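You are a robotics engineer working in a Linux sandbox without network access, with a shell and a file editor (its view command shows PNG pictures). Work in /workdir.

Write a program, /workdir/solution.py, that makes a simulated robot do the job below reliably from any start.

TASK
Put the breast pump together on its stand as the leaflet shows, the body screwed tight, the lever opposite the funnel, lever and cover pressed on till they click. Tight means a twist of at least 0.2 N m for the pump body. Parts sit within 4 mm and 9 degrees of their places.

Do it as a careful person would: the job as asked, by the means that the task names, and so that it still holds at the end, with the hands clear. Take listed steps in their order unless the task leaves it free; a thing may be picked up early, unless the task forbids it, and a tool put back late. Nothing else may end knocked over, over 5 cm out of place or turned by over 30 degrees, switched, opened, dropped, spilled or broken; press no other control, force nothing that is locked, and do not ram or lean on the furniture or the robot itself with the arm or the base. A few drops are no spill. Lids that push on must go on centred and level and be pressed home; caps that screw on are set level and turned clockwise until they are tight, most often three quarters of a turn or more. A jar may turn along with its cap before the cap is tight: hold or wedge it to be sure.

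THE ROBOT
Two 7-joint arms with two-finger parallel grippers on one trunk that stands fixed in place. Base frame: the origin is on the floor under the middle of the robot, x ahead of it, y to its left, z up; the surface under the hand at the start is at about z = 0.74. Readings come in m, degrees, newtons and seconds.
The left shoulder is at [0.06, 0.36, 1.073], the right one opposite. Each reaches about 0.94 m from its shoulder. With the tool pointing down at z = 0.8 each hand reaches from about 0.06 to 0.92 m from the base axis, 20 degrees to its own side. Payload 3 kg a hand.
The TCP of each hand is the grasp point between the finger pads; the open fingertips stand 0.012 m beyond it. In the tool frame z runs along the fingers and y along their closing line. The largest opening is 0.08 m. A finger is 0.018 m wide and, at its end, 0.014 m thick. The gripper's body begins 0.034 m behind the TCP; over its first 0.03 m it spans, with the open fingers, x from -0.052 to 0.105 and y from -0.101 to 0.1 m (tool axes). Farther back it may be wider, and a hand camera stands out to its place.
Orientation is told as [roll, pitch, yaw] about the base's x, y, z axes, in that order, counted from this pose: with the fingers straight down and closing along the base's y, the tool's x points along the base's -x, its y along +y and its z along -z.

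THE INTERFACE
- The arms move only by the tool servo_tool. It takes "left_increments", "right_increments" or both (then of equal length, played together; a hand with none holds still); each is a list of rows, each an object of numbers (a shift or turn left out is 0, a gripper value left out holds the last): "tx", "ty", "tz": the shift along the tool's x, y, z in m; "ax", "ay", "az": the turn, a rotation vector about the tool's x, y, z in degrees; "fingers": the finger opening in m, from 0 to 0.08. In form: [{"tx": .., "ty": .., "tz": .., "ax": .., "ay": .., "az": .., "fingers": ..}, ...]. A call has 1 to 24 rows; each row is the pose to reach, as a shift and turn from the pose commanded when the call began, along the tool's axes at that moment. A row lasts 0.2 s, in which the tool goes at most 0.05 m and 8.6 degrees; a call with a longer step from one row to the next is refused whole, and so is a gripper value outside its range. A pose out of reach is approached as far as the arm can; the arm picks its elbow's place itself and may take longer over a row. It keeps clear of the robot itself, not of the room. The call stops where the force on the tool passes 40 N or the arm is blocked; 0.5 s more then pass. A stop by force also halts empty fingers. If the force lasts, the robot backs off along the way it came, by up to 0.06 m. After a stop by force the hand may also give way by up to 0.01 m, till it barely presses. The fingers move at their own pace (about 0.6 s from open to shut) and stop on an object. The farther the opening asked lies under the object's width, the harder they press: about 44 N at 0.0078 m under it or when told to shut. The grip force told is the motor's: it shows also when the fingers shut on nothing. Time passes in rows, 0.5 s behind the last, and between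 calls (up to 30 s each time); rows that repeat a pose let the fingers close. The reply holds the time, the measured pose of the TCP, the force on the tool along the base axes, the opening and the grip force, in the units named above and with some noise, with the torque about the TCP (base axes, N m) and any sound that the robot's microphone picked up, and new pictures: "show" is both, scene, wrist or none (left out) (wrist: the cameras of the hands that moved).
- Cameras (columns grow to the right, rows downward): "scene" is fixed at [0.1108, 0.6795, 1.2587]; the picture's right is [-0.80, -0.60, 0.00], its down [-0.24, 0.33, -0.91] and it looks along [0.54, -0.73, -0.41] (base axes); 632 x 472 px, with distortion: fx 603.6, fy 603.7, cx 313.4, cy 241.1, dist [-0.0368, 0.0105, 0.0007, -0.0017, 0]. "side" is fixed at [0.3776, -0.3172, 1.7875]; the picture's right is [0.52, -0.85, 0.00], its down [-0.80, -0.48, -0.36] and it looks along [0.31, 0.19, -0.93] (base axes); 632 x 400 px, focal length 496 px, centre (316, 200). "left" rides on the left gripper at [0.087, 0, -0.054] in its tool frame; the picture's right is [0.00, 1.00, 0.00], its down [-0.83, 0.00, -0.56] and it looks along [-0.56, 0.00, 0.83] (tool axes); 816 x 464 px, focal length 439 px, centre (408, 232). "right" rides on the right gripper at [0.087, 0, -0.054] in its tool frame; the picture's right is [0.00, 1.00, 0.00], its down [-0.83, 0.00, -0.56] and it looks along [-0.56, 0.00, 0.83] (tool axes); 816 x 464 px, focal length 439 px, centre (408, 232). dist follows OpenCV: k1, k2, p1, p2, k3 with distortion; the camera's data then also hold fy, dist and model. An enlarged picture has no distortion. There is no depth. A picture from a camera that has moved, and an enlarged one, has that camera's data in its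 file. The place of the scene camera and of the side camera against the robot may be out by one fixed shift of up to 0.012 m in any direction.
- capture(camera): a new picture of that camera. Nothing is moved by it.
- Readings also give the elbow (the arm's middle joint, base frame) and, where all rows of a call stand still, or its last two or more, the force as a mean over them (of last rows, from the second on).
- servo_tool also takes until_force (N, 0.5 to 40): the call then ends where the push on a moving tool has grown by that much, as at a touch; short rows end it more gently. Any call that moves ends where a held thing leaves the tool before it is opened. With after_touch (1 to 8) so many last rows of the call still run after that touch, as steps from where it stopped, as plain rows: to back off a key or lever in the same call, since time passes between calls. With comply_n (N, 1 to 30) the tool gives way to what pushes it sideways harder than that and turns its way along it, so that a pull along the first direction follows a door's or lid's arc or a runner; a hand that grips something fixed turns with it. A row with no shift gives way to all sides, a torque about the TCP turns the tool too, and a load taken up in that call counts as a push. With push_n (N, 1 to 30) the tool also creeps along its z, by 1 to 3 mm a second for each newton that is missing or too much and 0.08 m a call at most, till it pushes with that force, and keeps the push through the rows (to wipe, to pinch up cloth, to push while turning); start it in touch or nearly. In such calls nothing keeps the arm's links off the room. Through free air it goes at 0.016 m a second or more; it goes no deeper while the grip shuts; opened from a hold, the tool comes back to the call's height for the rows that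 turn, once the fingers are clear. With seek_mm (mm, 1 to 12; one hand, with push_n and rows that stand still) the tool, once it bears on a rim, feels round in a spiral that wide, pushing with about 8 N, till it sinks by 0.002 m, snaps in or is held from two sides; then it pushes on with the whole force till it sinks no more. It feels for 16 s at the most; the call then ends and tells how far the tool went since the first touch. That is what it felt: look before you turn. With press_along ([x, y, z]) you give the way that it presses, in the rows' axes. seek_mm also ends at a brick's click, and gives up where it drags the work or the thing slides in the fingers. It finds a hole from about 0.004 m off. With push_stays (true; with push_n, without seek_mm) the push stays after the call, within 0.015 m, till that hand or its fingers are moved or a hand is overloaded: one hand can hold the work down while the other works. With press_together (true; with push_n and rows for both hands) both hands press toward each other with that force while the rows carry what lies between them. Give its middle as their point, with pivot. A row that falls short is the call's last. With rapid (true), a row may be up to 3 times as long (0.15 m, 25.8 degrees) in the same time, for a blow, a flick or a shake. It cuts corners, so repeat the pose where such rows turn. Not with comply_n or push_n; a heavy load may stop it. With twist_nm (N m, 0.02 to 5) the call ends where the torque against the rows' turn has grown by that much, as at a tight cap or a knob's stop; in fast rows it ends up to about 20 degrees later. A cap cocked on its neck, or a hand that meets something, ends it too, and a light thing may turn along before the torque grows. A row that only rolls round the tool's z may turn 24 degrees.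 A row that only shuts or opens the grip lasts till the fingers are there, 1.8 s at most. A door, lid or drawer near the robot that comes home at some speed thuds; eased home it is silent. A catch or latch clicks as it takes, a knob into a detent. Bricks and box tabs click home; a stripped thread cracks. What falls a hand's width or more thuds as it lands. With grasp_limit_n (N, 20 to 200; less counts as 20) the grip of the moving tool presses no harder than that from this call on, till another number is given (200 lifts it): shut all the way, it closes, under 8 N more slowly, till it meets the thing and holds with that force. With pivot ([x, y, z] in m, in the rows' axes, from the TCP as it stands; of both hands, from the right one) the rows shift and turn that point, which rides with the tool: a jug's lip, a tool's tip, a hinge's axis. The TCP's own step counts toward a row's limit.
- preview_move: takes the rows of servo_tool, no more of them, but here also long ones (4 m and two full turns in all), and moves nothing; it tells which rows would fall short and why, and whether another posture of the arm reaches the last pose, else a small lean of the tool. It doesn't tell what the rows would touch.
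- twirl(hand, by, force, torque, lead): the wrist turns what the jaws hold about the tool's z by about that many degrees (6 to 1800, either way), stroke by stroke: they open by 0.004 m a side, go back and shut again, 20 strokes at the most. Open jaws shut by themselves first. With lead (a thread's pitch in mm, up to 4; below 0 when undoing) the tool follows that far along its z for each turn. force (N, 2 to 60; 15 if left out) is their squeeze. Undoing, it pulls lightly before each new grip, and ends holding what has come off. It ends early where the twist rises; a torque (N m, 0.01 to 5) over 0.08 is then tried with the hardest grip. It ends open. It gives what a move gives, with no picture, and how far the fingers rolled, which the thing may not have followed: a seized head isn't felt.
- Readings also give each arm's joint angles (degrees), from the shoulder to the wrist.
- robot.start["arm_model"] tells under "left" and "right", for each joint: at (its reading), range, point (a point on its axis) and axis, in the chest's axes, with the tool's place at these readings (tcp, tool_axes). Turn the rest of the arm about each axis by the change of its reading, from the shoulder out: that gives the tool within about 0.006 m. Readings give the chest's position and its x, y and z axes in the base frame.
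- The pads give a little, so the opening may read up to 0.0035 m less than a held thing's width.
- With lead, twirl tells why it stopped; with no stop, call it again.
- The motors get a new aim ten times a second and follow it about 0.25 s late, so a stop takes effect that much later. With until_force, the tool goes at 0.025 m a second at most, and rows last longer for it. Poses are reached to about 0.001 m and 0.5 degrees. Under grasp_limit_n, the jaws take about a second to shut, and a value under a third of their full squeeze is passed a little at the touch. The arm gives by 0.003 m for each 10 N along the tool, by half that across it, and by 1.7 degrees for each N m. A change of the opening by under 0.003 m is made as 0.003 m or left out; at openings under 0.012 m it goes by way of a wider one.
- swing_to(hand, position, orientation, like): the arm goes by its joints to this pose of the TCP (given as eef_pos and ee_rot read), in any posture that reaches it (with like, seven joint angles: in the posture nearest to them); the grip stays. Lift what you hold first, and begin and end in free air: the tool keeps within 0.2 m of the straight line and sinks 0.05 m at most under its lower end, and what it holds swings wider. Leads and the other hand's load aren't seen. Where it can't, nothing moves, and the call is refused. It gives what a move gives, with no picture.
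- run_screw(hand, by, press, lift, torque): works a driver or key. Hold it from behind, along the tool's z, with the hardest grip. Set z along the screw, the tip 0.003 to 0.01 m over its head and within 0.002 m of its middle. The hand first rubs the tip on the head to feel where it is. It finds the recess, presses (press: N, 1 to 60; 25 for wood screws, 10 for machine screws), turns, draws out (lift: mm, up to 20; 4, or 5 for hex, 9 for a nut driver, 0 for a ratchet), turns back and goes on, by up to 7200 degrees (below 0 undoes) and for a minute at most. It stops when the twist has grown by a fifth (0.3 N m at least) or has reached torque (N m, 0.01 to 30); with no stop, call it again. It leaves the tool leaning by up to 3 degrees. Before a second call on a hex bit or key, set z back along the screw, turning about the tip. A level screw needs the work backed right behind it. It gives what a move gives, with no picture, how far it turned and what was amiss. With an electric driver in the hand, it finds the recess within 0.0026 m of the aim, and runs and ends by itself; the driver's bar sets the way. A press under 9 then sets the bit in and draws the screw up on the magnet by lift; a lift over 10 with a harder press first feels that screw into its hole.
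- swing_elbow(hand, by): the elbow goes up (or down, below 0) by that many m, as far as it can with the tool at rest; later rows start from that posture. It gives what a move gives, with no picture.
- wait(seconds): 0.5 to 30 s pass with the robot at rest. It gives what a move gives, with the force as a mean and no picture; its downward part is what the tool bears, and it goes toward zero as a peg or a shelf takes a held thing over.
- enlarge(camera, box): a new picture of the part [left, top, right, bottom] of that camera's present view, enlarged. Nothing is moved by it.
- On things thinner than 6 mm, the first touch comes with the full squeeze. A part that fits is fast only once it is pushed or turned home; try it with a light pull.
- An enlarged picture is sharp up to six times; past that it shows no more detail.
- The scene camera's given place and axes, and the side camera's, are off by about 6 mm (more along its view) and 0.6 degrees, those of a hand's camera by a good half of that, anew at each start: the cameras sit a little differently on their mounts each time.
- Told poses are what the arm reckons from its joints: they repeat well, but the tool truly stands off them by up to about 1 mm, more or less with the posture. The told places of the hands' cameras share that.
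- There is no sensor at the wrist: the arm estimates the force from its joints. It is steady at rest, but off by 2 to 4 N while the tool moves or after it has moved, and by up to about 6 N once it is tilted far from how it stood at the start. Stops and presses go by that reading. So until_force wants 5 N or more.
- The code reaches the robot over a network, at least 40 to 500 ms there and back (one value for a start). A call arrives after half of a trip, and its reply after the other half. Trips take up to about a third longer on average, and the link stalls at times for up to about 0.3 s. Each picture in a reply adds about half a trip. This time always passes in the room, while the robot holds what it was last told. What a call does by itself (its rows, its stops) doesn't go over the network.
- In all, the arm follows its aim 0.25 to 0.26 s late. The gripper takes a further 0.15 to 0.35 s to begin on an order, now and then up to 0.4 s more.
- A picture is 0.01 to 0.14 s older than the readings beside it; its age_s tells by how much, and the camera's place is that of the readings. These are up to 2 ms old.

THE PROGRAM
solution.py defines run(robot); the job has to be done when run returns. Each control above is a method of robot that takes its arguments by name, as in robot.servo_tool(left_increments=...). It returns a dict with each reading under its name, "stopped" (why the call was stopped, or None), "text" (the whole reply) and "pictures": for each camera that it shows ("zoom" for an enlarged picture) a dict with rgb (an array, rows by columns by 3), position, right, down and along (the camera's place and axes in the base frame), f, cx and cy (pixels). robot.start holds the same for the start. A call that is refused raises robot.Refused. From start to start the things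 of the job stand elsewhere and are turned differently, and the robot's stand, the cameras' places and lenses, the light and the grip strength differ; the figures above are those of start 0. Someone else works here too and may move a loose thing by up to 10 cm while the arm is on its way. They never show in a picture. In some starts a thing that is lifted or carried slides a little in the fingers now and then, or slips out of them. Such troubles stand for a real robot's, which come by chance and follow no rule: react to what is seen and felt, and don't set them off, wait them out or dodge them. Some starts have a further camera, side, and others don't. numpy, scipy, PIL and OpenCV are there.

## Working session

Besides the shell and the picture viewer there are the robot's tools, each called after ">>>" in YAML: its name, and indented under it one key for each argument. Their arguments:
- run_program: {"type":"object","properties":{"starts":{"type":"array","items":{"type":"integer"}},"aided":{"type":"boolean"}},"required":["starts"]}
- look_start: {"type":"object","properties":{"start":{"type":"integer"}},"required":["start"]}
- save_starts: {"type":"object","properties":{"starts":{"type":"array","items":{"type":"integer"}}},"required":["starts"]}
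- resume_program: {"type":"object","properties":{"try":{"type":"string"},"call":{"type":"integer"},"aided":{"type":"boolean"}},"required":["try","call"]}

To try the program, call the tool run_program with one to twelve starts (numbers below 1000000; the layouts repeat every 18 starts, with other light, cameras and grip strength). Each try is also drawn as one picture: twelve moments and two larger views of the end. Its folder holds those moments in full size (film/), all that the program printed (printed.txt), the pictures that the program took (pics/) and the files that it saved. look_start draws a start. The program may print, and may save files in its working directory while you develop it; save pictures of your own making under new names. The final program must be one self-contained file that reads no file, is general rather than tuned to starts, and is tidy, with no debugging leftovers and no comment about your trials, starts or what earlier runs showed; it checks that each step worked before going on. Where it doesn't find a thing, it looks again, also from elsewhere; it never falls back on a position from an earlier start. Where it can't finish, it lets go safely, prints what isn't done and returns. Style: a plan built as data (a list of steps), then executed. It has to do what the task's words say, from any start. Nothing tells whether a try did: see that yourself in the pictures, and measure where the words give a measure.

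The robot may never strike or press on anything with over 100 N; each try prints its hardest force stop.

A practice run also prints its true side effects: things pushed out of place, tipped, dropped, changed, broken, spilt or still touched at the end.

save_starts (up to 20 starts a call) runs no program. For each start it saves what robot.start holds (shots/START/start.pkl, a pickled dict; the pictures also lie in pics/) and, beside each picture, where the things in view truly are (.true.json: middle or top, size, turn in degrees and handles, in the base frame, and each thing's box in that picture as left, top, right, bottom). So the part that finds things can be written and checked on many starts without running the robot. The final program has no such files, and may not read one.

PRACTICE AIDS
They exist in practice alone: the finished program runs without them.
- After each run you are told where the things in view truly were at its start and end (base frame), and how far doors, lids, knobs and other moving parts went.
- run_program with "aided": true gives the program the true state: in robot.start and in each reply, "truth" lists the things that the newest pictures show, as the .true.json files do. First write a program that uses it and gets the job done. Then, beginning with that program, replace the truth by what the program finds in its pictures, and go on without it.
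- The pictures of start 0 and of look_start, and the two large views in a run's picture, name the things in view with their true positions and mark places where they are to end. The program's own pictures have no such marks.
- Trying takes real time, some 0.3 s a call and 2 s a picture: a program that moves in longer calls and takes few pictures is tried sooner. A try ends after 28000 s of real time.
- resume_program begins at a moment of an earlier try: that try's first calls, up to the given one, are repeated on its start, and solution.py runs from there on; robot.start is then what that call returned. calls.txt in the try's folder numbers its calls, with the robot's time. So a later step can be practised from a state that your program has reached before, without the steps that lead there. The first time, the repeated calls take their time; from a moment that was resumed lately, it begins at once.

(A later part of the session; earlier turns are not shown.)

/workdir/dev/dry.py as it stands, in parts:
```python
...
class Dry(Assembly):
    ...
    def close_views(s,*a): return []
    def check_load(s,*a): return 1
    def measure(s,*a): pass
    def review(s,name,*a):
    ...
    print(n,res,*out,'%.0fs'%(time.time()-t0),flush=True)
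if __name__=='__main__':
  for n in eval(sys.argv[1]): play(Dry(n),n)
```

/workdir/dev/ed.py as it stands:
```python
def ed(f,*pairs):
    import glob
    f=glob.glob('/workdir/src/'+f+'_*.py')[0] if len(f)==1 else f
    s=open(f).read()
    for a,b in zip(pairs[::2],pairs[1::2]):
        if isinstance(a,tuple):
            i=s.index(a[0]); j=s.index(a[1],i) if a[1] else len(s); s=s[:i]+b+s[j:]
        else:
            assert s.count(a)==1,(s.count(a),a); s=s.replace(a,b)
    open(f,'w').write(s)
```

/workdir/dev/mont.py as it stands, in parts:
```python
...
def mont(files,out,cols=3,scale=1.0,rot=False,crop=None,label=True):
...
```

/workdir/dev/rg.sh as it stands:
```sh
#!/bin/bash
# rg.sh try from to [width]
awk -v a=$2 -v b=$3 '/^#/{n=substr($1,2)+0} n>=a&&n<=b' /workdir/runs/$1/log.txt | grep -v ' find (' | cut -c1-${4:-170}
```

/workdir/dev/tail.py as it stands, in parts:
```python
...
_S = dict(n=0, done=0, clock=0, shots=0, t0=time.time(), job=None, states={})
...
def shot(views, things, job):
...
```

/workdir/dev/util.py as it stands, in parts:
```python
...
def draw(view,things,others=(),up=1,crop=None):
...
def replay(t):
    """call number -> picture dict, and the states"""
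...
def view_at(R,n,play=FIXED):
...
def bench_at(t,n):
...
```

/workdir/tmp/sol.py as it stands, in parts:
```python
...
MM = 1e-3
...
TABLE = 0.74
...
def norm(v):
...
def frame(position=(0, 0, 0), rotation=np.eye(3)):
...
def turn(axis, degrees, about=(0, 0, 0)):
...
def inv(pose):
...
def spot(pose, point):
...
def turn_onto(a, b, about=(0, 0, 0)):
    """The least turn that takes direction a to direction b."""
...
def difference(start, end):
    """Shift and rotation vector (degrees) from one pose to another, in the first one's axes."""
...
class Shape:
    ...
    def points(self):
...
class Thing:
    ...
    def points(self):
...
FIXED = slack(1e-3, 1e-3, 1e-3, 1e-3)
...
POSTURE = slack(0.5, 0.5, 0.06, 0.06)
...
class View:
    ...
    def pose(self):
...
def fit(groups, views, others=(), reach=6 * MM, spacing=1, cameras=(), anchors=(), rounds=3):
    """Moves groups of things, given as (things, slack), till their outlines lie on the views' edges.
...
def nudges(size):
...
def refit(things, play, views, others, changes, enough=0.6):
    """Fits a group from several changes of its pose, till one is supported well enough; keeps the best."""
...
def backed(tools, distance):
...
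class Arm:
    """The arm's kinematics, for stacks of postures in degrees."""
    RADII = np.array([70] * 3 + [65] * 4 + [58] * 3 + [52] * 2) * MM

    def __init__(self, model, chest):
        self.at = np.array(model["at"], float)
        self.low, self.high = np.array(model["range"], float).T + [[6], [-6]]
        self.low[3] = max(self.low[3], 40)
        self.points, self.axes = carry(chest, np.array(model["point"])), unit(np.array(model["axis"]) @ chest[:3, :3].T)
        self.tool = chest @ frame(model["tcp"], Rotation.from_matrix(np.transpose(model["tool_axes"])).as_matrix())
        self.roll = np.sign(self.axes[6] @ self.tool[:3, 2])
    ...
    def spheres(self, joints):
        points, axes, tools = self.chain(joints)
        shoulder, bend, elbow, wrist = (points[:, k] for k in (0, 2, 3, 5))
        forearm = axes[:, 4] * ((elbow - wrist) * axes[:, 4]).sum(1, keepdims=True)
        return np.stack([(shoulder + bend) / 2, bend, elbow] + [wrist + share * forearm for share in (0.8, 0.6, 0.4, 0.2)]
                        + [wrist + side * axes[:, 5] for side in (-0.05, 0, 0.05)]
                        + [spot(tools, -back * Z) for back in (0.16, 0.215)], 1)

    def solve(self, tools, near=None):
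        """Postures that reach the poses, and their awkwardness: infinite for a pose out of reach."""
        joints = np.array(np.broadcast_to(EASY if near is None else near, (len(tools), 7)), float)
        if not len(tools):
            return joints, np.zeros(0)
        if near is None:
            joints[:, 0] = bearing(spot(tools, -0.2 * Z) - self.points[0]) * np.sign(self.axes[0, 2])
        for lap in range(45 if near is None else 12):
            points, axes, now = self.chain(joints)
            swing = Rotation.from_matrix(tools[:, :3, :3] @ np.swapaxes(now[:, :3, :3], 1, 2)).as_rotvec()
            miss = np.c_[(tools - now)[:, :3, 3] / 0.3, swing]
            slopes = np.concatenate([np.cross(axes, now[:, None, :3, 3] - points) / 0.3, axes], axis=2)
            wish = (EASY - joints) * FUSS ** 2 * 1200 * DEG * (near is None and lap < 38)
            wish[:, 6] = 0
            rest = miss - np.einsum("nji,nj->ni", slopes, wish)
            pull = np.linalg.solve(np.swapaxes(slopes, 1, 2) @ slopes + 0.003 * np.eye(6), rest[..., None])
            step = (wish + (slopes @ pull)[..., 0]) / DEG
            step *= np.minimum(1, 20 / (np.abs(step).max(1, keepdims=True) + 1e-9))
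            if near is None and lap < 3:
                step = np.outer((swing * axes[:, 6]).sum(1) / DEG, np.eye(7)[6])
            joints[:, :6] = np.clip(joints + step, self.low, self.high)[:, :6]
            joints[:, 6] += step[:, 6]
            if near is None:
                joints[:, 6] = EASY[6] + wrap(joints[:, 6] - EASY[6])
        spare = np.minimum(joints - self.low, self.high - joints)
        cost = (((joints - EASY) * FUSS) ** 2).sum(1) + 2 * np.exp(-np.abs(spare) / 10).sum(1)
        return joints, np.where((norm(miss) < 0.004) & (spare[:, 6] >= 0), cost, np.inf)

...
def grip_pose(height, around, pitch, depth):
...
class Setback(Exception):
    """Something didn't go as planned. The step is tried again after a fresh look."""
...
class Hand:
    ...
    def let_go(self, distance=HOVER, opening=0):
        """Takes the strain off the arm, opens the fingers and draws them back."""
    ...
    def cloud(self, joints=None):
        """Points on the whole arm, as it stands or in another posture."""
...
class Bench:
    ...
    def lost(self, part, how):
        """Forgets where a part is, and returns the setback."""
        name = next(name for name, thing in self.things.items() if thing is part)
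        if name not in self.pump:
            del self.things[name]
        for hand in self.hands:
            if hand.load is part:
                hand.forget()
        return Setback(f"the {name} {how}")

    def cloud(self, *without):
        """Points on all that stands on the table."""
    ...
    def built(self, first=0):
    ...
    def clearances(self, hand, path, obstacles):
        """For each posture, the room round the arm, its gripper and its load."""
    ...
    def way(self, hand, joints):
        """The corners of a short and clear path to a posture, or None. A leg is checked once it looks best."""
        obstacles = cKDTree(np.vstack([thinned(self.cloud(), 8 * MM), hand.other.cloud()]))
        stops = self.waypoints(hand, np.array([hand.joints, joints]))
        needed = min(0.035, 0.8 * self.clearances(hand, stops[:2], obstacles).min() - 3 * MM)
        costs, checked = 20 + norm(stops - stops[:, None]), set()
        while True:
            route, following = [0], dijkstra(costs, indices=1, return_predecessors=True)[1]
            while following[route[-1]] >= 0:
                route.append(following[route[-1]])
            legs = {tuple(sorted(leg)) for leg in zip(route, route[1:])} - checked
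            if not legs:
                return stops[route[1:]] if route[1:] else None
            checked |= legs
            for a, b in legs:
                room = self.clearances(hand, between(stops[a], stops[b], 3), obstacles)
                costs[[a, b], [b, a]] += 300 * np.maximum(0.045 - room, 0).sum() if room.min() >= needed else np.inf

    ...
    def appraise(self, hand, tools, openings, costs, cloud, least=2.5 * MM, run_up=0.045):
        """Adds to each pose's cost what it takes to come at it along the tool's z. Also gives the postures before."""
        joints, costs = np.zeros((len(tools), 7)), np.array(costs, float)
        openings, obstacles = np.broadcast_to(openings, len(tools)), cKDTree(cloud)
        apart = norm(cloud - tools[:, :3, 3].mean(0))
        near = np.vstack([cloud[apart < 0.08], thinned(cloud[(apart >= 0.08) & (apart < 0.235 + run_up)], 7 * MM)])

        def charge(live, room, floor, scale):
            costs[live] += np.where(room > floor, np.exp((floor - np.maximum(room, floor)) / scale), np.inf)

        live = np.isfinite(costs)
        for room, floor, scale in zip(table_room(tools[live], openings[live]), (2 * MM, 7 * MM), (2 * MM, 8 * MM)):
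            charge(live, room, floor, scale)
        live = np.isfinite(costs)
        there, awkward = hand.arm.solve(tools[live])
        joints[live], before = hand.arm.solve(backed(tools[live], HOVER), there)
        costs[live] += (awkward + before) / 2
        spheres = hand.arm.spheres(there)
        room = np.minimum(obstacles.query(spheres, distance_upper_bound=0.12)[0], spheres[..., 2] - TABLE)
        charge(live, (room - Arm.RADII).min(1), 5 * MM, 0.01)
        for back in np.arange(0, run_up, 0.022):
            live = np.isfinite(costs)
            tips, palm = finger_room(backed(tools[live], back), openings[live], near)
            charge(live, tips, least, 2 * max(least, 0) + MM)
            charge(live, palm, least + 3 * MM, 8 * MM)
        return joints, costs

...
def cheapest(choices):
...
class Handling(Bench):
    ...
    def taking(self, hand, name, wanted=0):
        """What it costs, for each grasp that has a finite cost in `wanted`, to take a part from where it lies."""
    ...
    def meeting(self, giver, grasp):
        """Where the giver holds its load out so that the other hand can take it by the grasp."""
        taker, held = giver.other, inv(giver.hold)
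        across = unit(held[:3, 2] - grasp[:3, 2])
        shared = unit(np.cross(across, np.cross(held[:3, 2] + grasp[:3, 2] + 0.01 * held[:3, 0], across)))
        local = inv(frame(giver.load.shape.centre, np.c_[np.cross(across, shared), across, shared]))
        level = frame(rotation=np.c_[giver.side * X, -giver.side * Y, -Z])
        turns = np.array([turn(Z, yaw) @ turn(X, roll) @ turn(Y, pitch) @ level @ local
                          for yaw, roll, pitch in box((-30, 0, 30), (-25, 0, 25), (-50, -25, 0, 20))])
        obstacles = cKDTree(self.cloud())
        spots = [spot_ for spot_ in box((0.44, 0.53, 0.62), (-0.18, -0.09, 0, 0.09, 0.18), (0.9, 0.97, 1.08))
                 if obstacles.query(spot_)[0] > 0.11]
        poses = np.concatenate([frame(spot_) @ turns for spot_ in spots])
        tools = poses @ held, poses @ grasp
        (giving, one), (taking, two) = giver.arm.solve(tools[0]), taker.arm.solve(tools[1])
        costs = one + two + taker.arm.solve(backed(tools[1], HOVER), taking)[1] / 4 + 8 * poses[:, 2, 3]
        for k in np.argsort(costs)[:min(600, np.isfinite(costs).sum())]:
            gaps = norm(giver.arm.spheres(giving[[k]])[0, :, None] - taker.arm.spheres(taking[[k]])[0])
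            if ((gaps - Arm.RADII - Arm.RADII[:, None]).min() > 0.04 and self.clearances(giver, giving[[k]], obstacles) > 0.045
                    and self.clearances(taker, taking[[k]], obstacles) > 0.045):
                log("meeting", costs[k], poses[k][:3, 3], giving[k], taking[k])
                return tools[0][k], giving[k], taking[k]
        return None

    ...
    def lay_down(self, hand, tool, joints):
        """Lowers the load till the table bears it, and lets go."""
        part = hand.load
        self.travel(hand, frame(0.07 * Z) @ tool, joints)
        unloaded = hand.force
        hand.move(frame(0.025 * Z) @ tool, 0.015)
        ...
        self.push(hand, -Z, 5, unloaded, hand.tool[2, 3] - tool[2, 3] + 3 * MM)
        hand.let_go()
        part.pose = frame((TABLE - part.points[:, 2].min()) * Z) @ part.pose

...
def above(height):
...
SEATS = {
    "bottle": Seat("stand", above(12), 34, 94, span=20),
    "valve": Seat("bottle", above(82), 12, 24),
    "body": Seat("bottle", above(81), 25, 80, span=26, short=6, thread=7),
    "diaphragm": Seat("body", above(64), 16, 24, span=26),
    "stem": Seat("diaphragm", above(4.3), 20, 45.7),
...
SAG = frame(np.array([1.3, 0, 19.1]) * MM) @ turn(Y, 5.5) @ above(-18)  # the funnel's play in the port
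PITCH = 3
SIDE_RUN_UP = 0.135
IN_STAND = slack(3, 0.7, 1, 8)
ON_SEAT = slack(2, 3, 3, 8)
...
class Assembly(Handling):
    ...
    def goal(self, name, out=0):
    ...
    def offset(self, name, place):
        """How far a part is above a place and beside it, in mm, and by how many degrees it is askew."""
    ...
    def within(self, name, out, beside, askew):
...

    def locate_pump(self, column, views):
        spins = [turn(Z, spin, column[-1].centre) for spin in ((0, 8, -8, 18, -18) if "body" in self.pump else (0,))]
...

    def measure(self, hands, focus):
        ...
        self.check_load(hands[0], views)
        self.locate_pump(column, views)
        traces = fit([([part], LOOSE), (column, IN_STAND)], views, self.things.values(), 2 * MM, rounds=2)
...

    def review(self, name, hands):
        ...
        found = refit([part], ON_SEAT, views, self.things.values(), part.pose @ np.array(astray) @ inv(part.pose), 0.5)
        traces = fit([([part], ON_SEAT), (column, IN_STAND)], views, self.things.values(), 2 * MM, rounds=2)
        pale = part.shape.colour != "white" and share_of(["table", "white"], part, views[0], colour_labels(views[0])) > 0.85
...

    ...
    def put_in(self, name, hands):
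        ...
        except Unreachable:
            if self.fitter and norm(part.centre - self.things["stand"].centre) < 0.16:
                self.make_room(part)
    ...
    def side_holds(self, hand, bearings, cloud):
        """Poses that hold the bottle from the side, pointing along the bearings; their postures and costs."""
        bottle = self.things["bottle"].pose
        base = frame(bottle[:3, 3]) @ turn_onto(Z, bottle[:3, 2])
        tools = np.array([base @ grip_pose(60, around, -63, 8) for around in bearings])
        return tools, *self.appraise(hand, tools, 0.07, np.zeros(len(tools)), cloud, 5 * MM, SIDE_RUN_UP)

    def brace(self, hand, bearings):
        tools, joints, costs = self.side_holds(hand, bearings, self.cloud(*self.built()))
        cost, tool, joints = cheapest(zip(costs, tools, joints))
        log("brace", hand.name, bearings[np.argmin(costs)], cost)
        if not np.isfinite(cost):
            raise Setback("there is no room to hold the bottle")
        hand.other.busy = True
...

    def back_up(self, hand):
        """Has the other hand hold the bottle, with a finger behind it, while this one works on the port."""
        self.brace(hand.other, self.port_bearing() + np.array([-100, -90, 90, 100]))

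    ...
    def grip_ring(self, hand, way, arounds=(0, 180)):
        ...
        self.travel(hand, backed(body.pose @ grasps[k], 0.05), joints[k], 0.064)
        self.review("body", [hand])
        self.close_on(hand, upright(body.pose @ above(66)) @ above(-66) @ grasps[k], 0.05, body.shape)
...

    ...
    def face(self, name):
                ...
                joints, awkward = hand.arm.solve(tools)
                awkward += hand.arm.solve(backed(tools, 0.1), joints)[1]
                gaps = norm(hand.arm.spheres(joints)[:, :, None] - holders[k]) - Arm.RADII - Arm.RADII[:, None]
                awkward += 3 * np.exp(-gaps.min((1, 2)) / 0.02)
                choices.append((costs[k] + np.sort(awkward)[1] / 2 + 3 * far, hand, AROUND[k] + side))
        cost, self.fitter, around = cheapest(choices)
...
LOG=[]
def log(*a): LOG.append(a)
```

```bash
cd /workdir && cat dev/util.py dev/see.py; grep -h "review \(cushion\|funnel\|cover\)" runs/02[58]_*/log.txt | cut -c1-110; dev/rg.sh 028_start33 425 490 200
```

```text
import sys,glob,pickle,types,json,time
sys.path.insert(0,'/workdir/dev')
from mont import mont
import rect
def source(pat='[a-y]_*.py'): return ''.join(open(f).read() for f in sorted(glob.glob('/workdir/src/'+pat)))
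open('/workdir/tmp/sol.py','w').write(source()+'\nLOG=[]\ndef log(*a): LOG.append(a)\n'); sys.path.insert(0,'/workdir/tmp')
import sol
from sol import *
np.set_printoptions(precision=2,suppress=True,linewidth=200)
HANDS=('left','right')
def short(n): return n.split()[-1]
def truth(s): return {short(k):v for k,v in rect.truth(s%18).items()}
def draw(view,things,others=(),up=1,crop=None):
    im=cv2.resize(np.ascontiguousarray(view.picture['rgb']),None,fx=up,fy=up,interpolation=cv2.INTER_CUBIC)
    P=[]
    for t in things:
        tr=Trace(t,view,list(things)+list(others),2*MM)
        if not len(tr.local): continue
        for p,s in zip(tr.pixels,tr.support()):
            q=((p+.5)*up-.5).round().astype(int); im[q[1]:q[1]+2,q[0]:q[0]+2]=(0,255,0) if s>.4 else (255,0,0);P.append(q)
    if crop and P:
        c=(np.min(P,0)+np.max(P,0))/2; h=max(np.ptp(P,axis=0).max()*1.15,40)
        im=cv2.resize(cv2.getRectSubPix(im,(int(h),int(h)),tuple(map(float,c))),(crop,crop),interpolation=cv2.INTER_AREA if h>crop else cv2.INTER_CUBIC)
    return im
def true_poses(n,t):
    sh=SHAPES[n]; c=np.array(t['centre'])
    if t['tilt']<3:
        yaw=t['yaw']+(180 if n=='body' else 90)
        T=turn(Z,yaw); p=c-spot(T,sh.centre); p[2]=t['foot_top_z'][0]; return [frame(p)@T]
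    out=[]
    for r in sh.rests:
        if abs(angle(r[:3,2],Z)-t['tilt'])<8:
            for flip in ((180,) if n=='body' else (0,180)):
                T=turn(Z,t['yaw']+flip-bearing(r[:3,0]))@r; out.append(frame([c[0],c[1],TABLE])@T)
    return out
def tool_of(r,h): return frame(r[h+'_eef_pos'],Rotation.from_euler('xyz',r[h+'_ee_rot'],degrees=True).as_matrix()@np.diag([-1.,1,-1]))
def load9(s):
    out=pickle.load(open(f'runs/009_start{s}/survey.pkl','rb'));Zs,F=pickle.load(open(f'runs/009_start{s}/zooms.pkl','rb'))
    for z in Zs+F: z[-1]['rgb']=cv2.imdecode(z[-1]['rgb'],1)
    return out,Zs,F
def loadb(s):
    P,M,N=pickle.load(open('tmp/bundle.pkl','rb'))[s]
    out,Zs,F=load9(s); cams={h:Camera(M[h]) for h in HANDS}
    th={n:Thing(SHAPES[n],p) for n,p in P.items()}
    zv=[(short(n),View(p,cams[h],fingers(tool_of(out[k],h),.08))) for k,h,n,p in Zs]
    for (n,v),g in zip(zv,N): v.nudge=g
    wide=[View(out[k]['pictures'][h],cams[h],fingers(tool_of(out[k],h),.08)) for k in range(1,5) for h in HANDS]
    return th,zv,wide,cams,out,F
def world(s):
    T=truth(s); W={n:Thing(SHAPES[n],true_poses(n,t)[0]) for n,t in T.items()}
    if 'leaflet' not in W: W['leaflet']=Thing(SHAPES['leaflet'],frame((.97,.1,TABLE)))
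    return W
def replay(t):
    """call number -> picture dict, and the states"""
    st,S=pickle.load(open(f'runs/{t}/states.pkl','rb'))
    calls=[l.split() for l in open(f'runs/{t}/calls.txt') if l[0].isdigit()]
    ns=[int(c[0]) for c in calls if c[3] in('enlarge','capture')]
    fs=[f for f in sorted(glob.glob(f'runs/{t}/pics/*.png'),key=lambda f:int(f.split('/')[-1].split('_')[0])) if '/000_' not in f]
    return dict(zip(ns[-len(fs):],fs)),S,st
def view_at(R,n,play=FIXED):
    P,S,st=R; d=json.load(open(P[n][:-3]+'json')); d['rgb']=cv2.imread(P[n])[...,::-1].copy(); s=S[n-1]
    k=int(np.argmin([norm(spot(h['aim'],np.array([.087,0,-.054]))-d['position']) for h in s['hands']]))
    h,o=s['hands'][k],s['hands'][1-k]
    return View(d,Camera(h['mount']),fingers(h.get('tool',h['aim']),h.get('width',.035))+gripper(o.get('tool',o['aim']),o.get('width',.035)),play)
def things_at(R,n): return {k:Thing(SHAPES[k],p) for k,p in R[1][n]['things'].items()}
def bench_at(t,n):
    st,S=pickle.load(open(f'runs/{t}/states.pkl','rb')); s=S[n]
    for h in HANDS: st['pictures'][h]['rgb']=np.zeros((464,816,3),np.uint8)
    j=Assembly(types.SimpleNamespace(start=st,Refused=KeyError))
    j.things={k:Thing(SHAPES[k],p) for k,p in s['things'].items()}; j.pump=s['pump']
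    j.fitter=j.hands[s['extra']['fitter']=='right']
    top=np.zeros(CELLS[::-1]); top[50:520,50:300]=1; j.table_top=ndimage.distance_transform_edt(top)*CELL
    for h,d in zip(j.hands,s['hands']):
        h.aim,h.camera.mount,h.hold,h.busy,h.tool,h.width,h.joints=(d[k] for k in('aim','mount','hold','busy','tool','width','joints'))
        h.girth=d.get('girth',0); h.load=j.things[d['load'][0]] if d['load'] else None
    return j
import sys,os,cv2,numpy as np,glob
from mont import mont
ims=[]
for a in sys.argv[1:]:
    t,ns=a.split(':')
    for n in ns.split(','):
        f=f'runs/{t}/v{int(n):03d}.jpg' if n.isdigit() else sorted(glob.glob(f'runs/{t}/{n}'))[-1]
        im=cv2.imread(f)[...,::-1]
        for k in range(0,im.shape[1],816):
            m=np.ascontiguousarray(im[:,k:k+816]);cv2.putText(m,f'{t} {n}',(5,22),0,.7,(255,255,0),2);ims.append(m)
mont(ims,'tmp/a.png',3 if len(ims)>4 else 2,.62 if len(ims)>4 else .8)
#511 673s review funnel 0.637 0.653 [-0.08 0.43 0.64] 0.994 v511.jpg
#550 726s review cushion 0.816 0.631 [0.4 0.3 1.9] 0.0214 v550.jpg
#503 859s review funnel 0.587 0.647 [-0.33 0.3 0.58] 0.997 v503.jpg
#539 922s review cushion 0.746 0.589 [0.3 0.2 2.5] 0.0163 v539.jpg
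#578 988s review cover 0.785 0.61 [0.24 0.69 1.31] 1 v578.jpg
#487 692s review funnel 0.604 0.633 [0 0.56 0.67] 0.999 v487.jpg
#532 762s review cushion 0.8 0.637 [1.1 1.44 0.63] 0.0278 v532.jpg
#571 817s review cover 0.816 0.672 [-0.15 1.14 0.96] 1 v571.jpg
#516 642s review funnel 0.626 0.665 [-0.25 0.35 0.64] 0.994 v516.jpg
#557 694s review cushion 0.77 0.622 [0.4 0.3 1.8] 0.028 v557.jpg
#597 745s review cover 0.821 0.683 [0.2 0.35 0.17] 1 v597.jpg
#496 663s review funnel 0.656 0.726 [-0.32 0.47 0.31] 0.995 v496.jpg
#534 711s review cushion 0.771 0.703 [0.2 0.1 1.9] 0.0147 v534.jpg
#574 763s review cover 0.851 0.727 [0.06 0.58 0.58] 1 v574.jpg
#466 635s review funnel 0.516 0.623 [-0.24 0.19 0.62] 0.999 v466.jpg
#506 695s review cushion 0.73 0.584 [0.3 0.4 1.9] 0.0242 v506.jpg
#545 747s review cover 0.768 0.663 [0.08 0.03 0.3] 1 v545.jpg
#429 610s review funnel 0.683 0.602 [-0.41 0.48 0.65] 1 v429.jpg
#494 708s review cushion 0.642 0.668 [0.6 2.6 4] 0.0513 v494.jpg
#515 738s review cushion 0.869 0.682 [0.2 0.4 1.6] 0.00341 v515.jpg
#582 829s review cover 0.835 0.621 [-0.22 0.23 1.05] 1 v582.jpg
#443 628s review funnel 0.672 0.682 [-0.7 0.9 3.6] 1 v443.jpg
#558 798s review cushion 0.72 0.433 [2.4 0.7 3.7] 0.131 v558.jpg
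#580 830s review cushion 0.528 0.552 [1 1.7 1.4] 0.15 v580.jpg
#442 712s review funnel 0.0761 0.641 [-1.7 1.2 1.3] 0.926 v442.jpg
#502 818s review funnel 0.0816 0.65 [-1.7 0.2 1.4] 0.934 v502.jpg
#562 928s review funnel 0.075 0.639 [-1.7 1.3 1.2] 0.936 v562.jpg
#622 1034s review funnel 0.0787 0.642 [-1.6 1.3 0.7] 0.934 v622.jpg
#682 1141s review funnel 0.0769 0.649 [-1.4 1.9 0.8] 0.932 v682.jpg
#742 1246s review funnel 0.0762 0.645 [-1.5 1.9 0.9] 0.933 v742.jpg
#802 1351s review funnel 0.0774 0.648 [-1.5 2.3 0.3] 0.929 v802.jpg
#434 667s review funnel 0.56 0.68 [-0.22 0.47 0.55] 1 v434.jpg
#471 720s review cushion 0.786 0.643 [0.3 0.3 1.6] 0.0279 v471.jpg
#510 776s review cover 0.803 0.713 [0.06 0.2 0.38] 1 v510.jpg
#473 682s review funnel 0.758 0.72 [-0.26 0.41 0.46] 0.976 v473.jpg
#512 738s review cushion 0.67 0.738 [0.1 0.6 1.6] 0.0022 v512.jpg
#555 797s review cover 0.819 0.768 [0.19 0.18 0.5] 1 v555.jpg
#422 550s review funnel 0.455 0.59 [-0.28 0.54 0.73] 0.999 v422.jpg
#460 602s review cushion 0.571 0.51 [0.4 0.4 2] 0.0434 v460.jpg
#497 650s review cover 0.68 0.58 [0.37 0.59 0.58] 1 v497.jpg
#448 625s review funnel 0.585 0.599 [-0.06 0.64 0.55] 0.991 v448.jpg
#488 683s review cushion 0.679 0.626 [0.11 0.34 1.29] 0.0302 v488.jpg
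#532 746s review cover 0.774 0.65 [0.11 1.13 0.83] 1 v532.jpg
#545 767s review cover 0.784 0.688 [0.11 1.16 0.71] 1 v545.jpg
#429 618s review funnel 0.621 0.661 [-0.15 0.33 0.4] 0.957 v429.jpg
#468 671s review cushion 0.532 0.713 [1.1 3.5 0.4] 0.148 v468.jpg
#489 700s review cushion 0.568 0.701 [-0.2 5.3 6.7] 0.0709 v489.jpg
#425 615s watch right 0.518 [0.67 -0.21 1.04] [0 -30.8 120]
#429 618s review funnel 0.621 0.661 [-0.15 0.33 0.4] 0.957 v429.jpg
#429 618s STEP insert cushion 0
#429 618s fetch cushion left 1.41 0.0488 [-0 0 49.5] [0 -0 -1] (1.29 inf)
#434 624s inspect 0.868 [709.9 205.3 762.4] v434.jpg
#437 631s grip 21.4 48.8 [-0.25 -0.04 -1.41] 25.3
#440 634s in hand 0.68 [-0.51 -0.48 1.02] [0.22 0.56 0.03] v440.jpg
#443 639s brace right -249 2.65
#448 648s grip 49.3 53 [-0.03 0.03 -0.08] 25
#450 649s in hand 0.664 [-0.06 -0 -0.91] [-0.02 -0.02 0.03] v450.jpg
#450 649s measure 0.665 0.632 pump [1.23 0.12 -0.11] [-0.4 -0.14 -0.05] 0.291 hold [0.1 -0.04 0.87] v450.jpg
#450 649s line up [-0.8 1.1 -11.4] [0.1 -0.59 -0]
#452 651s in hand 0.659 [-0.21 -0.19 0.26] [-0.04 0.11 0.03] v452.jpg
#452 651s measure 0.661 0.667 pump [0.13 0.2 -0.32] [0.01 0.04 -0.23] 0.397 hold [-0 -0.28 -0.28] v452.jpg
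#452 651s line up [0.17 0.64 0.93] [0.18 0.06 0]
#454 656s push 0.77 0 give -0.424 [-0.7 -1 0] 46.1
#455 658s push 2.87 0.329 give 0.973 [-2 -0.8 1.9] 47.4
#456 659s push 4.31 0.408 give 1.93 [-2.9 -1.4 2.8] 47.4
#456 659s pushed 0 [-0.91 0.35 0.23]
#458 660s in hand 0.765 [-0.8 1.6 0.8] [0.5 0.12 -0] v458.jpg
#458 660s measure 0.75 0.631 pump [0 0.39 -0.88] [-0.61 0.3 -0.22] 0.989 hold [1.7 0.3 -0.8] v458.jpg
#458 660s seen [0.4 2.1 1.3]
#464 669s watch right 0.574 [0.68 -0.23 1.02] [0 -40.8 120]
#468 671s review cushion 0.532 0.713 [1.1 3.5 0.4] 0.148 v468.jpg
#470 675s brace right -249 2.71
#475 683s grip 49 53 [0.27 0 0.23] 26.5
#476 686s push 1.03 0 give -0.0505 [-0.6 -0.38 0.77] 36.5
#477 687s push 0.587 2.26 give -0.00608 [-0.22 -0.5 0.46] 36.5
#478 688s push 0.926 4.03 give 0.668 [-0.25 -0.11 1.12] 36.5
#479 690s push 3.7 5.9 give 1.13 [-2.5 0.1 3] 36.5
#480 691s push 6.04 5.88 give 2.57 [-4 0.4 5] 36.5
#485 697s watch right 0.55 [0.68 -0.23 1.02] [0 -40.8 120]
#489 700s review cushion 0.568 0.701 [-0.2 5.3 6.7] 0.0709 v489.jpg
#489 700s SETBACK the cushion doesn't sit right
```

```bash
cd /workdir && cat > dev/t27.py <<'E'
from util import *
import re
from dry import fmt
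def rerun(t,n,name,R=None,pic=False):
    R=R or replay(t); ns=[k for k in (n-1,n) if k in R[0]]
    j=bench_at(t,ns[0]-1); views=[view_at(R,k,POSTURE if i else FIXED) for i,k in enumerate(ns)]
    j.close_views=lambda *a:views; sol.LOG.clear()
    try: j.review(name,[0]*len(views))
    except Setback as e: print(e)
    print(t,n,*map(fmt,sol.LOG[-1]),flush=True)
    if pic: return [draw(v,[j.things[name]]+[x for x in j.built(1) if x is not j.things[name]])[::-1,::-1] for v in views]
if __name__=='__main__':
    ims=[]
    for a in sys.argv[2:]:
        t,n=a.split(':'); ims+=rerun(t,int(n),sys.argv[1],pic=True)
    mont(ims,'tmp/a.png',2,.9)
E
rm -f tmp/a.png; python3 dev/t27.py cushion 028_start33:468 028_start33:489 028_start22:494
```

```text
028_start33 468 review cushion 0.532 0.713 [1.1 3.5 0.4] 0.148 
028_start33 489 review cushion 0.568 0.701 [-0.2 5.3 6.7] 0.0709 
028_start22 494 review cushion 0.642 0.668 [0.6 2.6 4] 0.0513 
```

View /workdir/tmp/a.png

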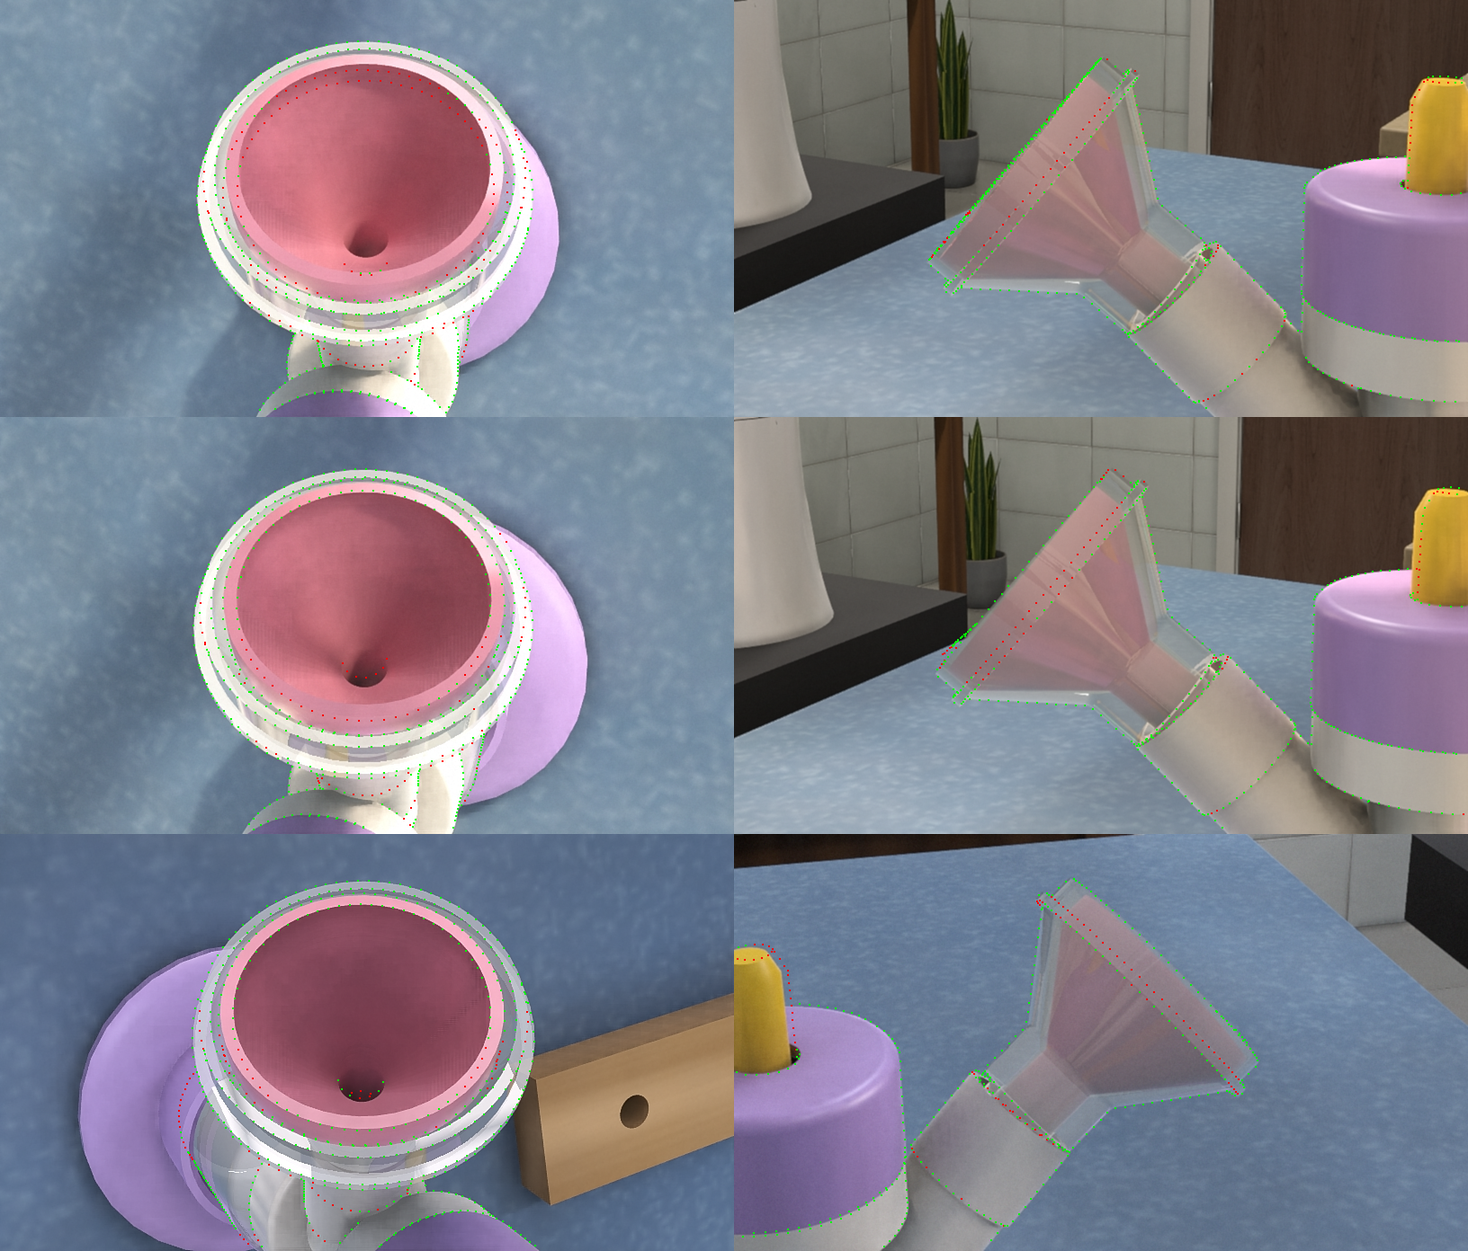

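```bash
cd /workdir/dev && cat > e_.py <<'E'
from ed import ed
ed('e','RADII = np.array([70] * 3 + [65] * 4','RADII = np.array([125, 90] + [70] * 2 + [65] * 4',
'''        return np.stack([(shoulder + bend) / 2, bend, elbow] + [wrist + share * forearm for share in (0.8, 0.6, 0.4, 0.2)]
''','''        return np.stack([shoulder, (shoulder + bend) / 2, bend, elbow]
                        + [wrist + share * forearm for share in (0.8, 0.6, 0.4, 0.2)]
''',
'''    def solve(self, tools, near=None):''','''    def gaps(self, joints, spheres):
        """For each posture, the least distance to the spheres of another arm."""
        return (norm(self.spheres(joints)[:, :, None] - spheres) - self.RADII - self.RADII[:, None]).min((1, 2))

    def solve(self, tools, near=None):''')
ed('g','''        needed = min(0.035, 0.8 * self.clearances(hand, stops[:2], obstacles).min() - 3 * MM)
''','''        at_ends = self.clearances(hand, stops[:2], obstacles).min()
        needed = min(0.035, at_ends - 0.2 * abs(at_ends) - 3 * MM)
''',
'''        room = np.minimum(obstacles.query(spheres, distance_upper_bound=0.12)[0], spheres[..., 2] - TABLE)
        charge(live, (room''','''        room = np.min([obstacles.query(spheres, distance_upper_bound=0.12)[0], spheres[..., 2] - TABLE,
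                       norm(spheres - hand.other.arm.points[0]) - Arm.RADII[0] - 0.04], axis=0)
        charge(live, (room''')
ed('h',('            gaps = norm(giver.arm.spheres','                log("meeting"'),'''            if (giver.arm.gaps(giving[[k]], taker.arm.spheres(taking[[k]])) > 0.04
                    and self.clearances(giver, giving[[k]], obstacles) > 0.045
                    and self.clearances(taker, taking[[k]], obstacles) > 0.045):
''')
ed('i',('    def locate_pump(','    def measure('),'''    def assume_home(self, name):
        part, home = self.things[name], self.home(name)
        part.pose = frame(home[:3, 3], (turn_onto(part.pose[:3, 2], home[:3, 2]) @ part.pose)[:3, :3])

    def locate_pump(self, column, views):
        spins = [turn(Z, spin, column[-1].centre) for spin in (OUTWARD if "body" in self.pump else [0])]
        found = refit(column, IN_STAND, views, self.things.values(), spins[:5] + nudges(4 * MM)[1:], enough=0.66)
        if found < 0.42:
            found = refit(column, IN_STAND, views, self.things.values(), nudges(10 * MM) + spins[5:], enough=0.55)
        if found < 0.33:
            log("lost", found, shot(views, column, self))
            raise Setback("the pump isn't where it was")
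        return found  # dev

    def glance(self, hand):
        """Finds the pump again from above, after the body has been turned."""
        if self.offset("body", self.goal("body"))[0] < 0:
            self.assume_home("body")
        column = self.column()
        views = self.close_views([hand], np.vstack([thing.points for thing in column]))
        was = column[0].pose  # dev
        found = \\  # dev
        self.locate_pump(column, views)
        log("glance", found, (column[0].pose - was)[:3, 3] * 1000, difference(was, column[0].pose)[1], self.offset("body", self.goal("body")), shot(views, column, self))

'''.replace('found = \\  # dev\n        self.locate_pump(column, views)','self.locate_pump(column, views)').replace('log("glance", found,','log("glance", _S.get("found"),').replace('return found  # dev','_S["found"] = found  # dev'),
('''        if name not in self.pump:
            part.pose = frame(self.home''','''        traces = fit([([part], ON_SEAT)'''),'''        self.assume_home(name)
        views = self.close_views(hands, np.vstack([part.points, self.things[SEATS[name].onto].points]))
        self.locate_pump(column, views)
        self.assume_home(name)
        astray = nudges(2.5 * MM) + [above(out) for out in (4, -4, 9)]
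        astray += [turn(Z, spin) for spin in ([] if part.shape.round else OUTWARD[1:])]
        astray += [above(tilt / 2) @ turn(axis, tilt, part.shape.centre) for tilt in (14, 28) for axis in (X, Y, -X, -Y)]
        found = refit([part], ON_SEAT, views, self.things.values(), part.pose @ np.array(astray) @ inv(part.pose), 0.56)
''',
'PITCH = 3\n','OUTWARD = sorted(range(-170, 181, 10), key=abs)\nPITCH = 3\n',
'''            if self.fitter and norm(part.centre''','''            if self.within(name, 25, 15, 45):
                del self.things[name]
            elif self.fitter and norm(part.centre''',
'''        bottle = self.things["bottle"].pose
        base = frame(bottle[:3, 3]) @ turn_onto(Z, bottle[:3, 2])
        tools = np.array([base @ grip_pose(60, around, -63, 8) for around in bearings])
''','''        waist = frame(spot(self.things["bottle"].pose, 60 * MM * Z))
        tools = np.array([waist @ grip_pose(0, around, -63, 8) for around in bearings])
''',
('''    def brace(self''','''        log("brace"'''),'''    def brace(self, hand, bearings):
        bearings, asides = np.array([(around + aside, aside) for around in bearings for aside in range(-18, 19, 6)]).T
        tools, joints, costs = self.side_holds(hand, bearings, self.cloud(*self.built()))
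        costs += (asides / 15) ** 2
        cost, tool, joints = cheapest(zip(costs, tools, joints))
''',
'np.array([-100, -90, 90, 100])','np.array([-95, 95])',
'self.review("body", [hand])','self.glance(hand)',
'''            hand.let_go()
            self.review(name, [hand])''','''            hand.let_go()
            self.glance(hand)''',
('                awkward += hand.arm.solve(backed(tools, 0.1)','                choices.append((costs[k] + np.sort'),'''                drawn, more = hand.arm.solve(backed(tools, 0.1), joints)
                awkward += more + 20 * np.exp(-hand.arm.gaps(np.vstack([joints, drawn]), holders[k]).min() / 0.02)
''')
E
python3 e_.py; cd ..; sed -i 's/    def measure(s,\*a): pass/    def measure(s,*a): pass\n    def glance(s,*a): pass/' dev/dry.py; python3 dev/t27.py cushion 028_start33:468 028_start33:489 028_start22:494 028_start24:558 028_start24:580; (python3 dev/dry.py 'range(0,18,2)' > tmp/d0.txt 2>&1 &  python3 dev/dry.py 'range(1,18,2)' > tmp/d1.txt 2>&1; wait; cat tmp/d0.txt tmp/d1.txt)
```

```text
028_start33 468 review cushion 0.623 0.711 [0.2 0.5 1.5] 0.0429 
028_start33 489 review cushion 0.705 0.7 [0.17 0.54 1.45] 0.0282 
028_start22 494 review cushion 0.644 0.668 [0.5 2.6 4] 0.0513 
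0 ok [0.44 -0.04] sta:l1 bot:l0 val:r2 bod:r5 m screw:r3@135 face:l2@70 dia:l1 ste:r0 lev:r9 m fun:l1 cus:l1 cov:l1 41s
2 ok [0.49 0.1] bot:l0 val:l0 bod:l5 m screw:l3@195 face:l3@40 dia:r0 ste:r0 lev:r10 m fun:l1 cus:l1 cov:l1 33s
4 ok [0.61 0.12] sta:l0 bot:r1 val:l1 bod:l8 m screw:r3@90 face:l4@200 dia:r0 ste:l0 lev:r9 m fun:l2 cus:l3 cov:l1 45s
6 ok [0.5 -0.12] sta:l0 bot:l0 val:l1 bod:l0 screw:l3@225 face:l4@70 dia:l0 ste:l1 lev:r9 m fun:l1 cus:l1 cov:l1 39s
8 ok [0.48 0.05] bot:l1 val:r0 bod:l5 m screw:r3@90 face:l3@40 dia:r0 ste:r1 lev:r10 m fun:l1 cus:l1 cov:l2 40s
10 ok [0.59 0.07] sta:l0 bot:l0 val:l0 bod:l6 m screw:r3@135 face:l4@40 dia:r0 ste:r0 lev:r12 m fun:l1 cus:l2 cov:l2 37s
12 ok [0.62 0.09] sta:l0 bot:l0 val:l0 bod:r7 m screw:r3@120 face:l4@200 dia:l0 ste:r1 lev:r10 m fun:l2 cus:l2 cov:l1 36s
14 ok [0.58 -0.15] sta:r1 bot:r0 val:l2 bod:r6 m screw:l3@240 face:l5@155 dia:r0 ste:l1 lev:r11 m fun:l2 cus:l3 cov:l2 51s
16 ok [0.39 0.03] sta:r1 bot:r0 val:r1 bod:l8 m screw:l3@165 face:l2@55 dia:r1 ste:r0 lev:r10 m fun:l1 cus:l1 cov:l2 42s
1 ok [0.45 -0.12] sta:l0 bot:l0 val:l1 bod:r8 m screw:r3@105 face:l3@40 dia:l0 ste:l0 lev:r9 m fun:l1 cus:l2 cov:l1 48s
3 ok [0.57 -0.13] sta:l0 bot:r0 val:r0 bod:l5 m screw:r3@75 face:l4@170 dia:l2 ste:r2 lev:r10 m fun:l1 cus:l2 cov:l2 41s
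5 ok [0.41 -0.01] sta:l1 bot:r0 val:l1 bod:r6 m screw:l3@210 face:l3@10 dia:l1 ste:l0 lev:r10 m fun:l1 cus:l1 cov:l1 42s
7 ok [0.5 -0.13] sta:l0 bot:r0 val:l1 bod:l6 m screw:r2@90 face:l3@185 dia:l1 ste:l0 lev:r11 m fun:l1 cus:l2 cov:l1 37s
9 ok [0.45 -0.02] sta:r1 bot:r2 val:l0 bod:l12 m screw:l3@225 face:l3@55 dia:l0 ste:l1 lev:l10 m fun:l1 cus:l1 cov:l1 39s
11 ok [0.52 0.11] sta:l0 bot:r0 val:l1 bod:l6 m screw:l3@255 face:l3@40 dia:l1 ste:r1 lev:r10 m fun:l0 cus:l1 cov:l1 38s
13 ok [0.39 0] sta:l1 bot:l1 val:l1 bod:l6 m screw:r3@105 face:l2@25 dia:l1 ste:l1 lev:r10 m fun:l1 cus:l2 cov:l1 36s
15 ok [0.65 -0.04] sta:r0 bot:r0 val:l0 bod:l6 m screw:l3@240 face:l4@200 dia:r0 ste:r0 lev:r10 m fun:l1 cus:l1 cov:l1 39s
17 ok [0.45 -0.14] sta:l0 bot:l0 val:l0 bod:l7 m screw:r2@105 face:l3@55 dia:l1 ste:l1 lev:r9 m fun:l1 cus:l1 cov:l1 35sTraceback (most recent call last):
  File "/workdir/dev/t27.py", line 15, in <module>
    t,n=a.split(':'); ims+=rerun(t,int(n),sys.argv[1],pic=True)
                           ~~~~~^^^^^^^^^^^^^^^^^^^^^^^^^^^^^^^
  File "/workdir/dev/t27.py", line 6, in rerun
    j=bench_at(t,ns[0]-1); views=[view_at(R,k,POSTURE if i else FIXED) for i,k in enumerate(ns)]
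                 ~~^^^
IndexError: list index out of range
```

```bash
cd /workdir/dev && cat > e_.py <<'E'
from ed import ed
ed('i','''            else:
                home = self.within(name, 3 if seat.thread else 2.3, 2.5, 5.5)
''','''            elif presses == 2:
                home = self.within(name, 3.3, 4, 7.5)
            else:
                home = self.within(name, 3 if seat.thread else 2.3, 2.8, 5.5)
''')
E
python3 e_.py; cd ..; python3 dev/build.py
```

```text
2162 lines
```

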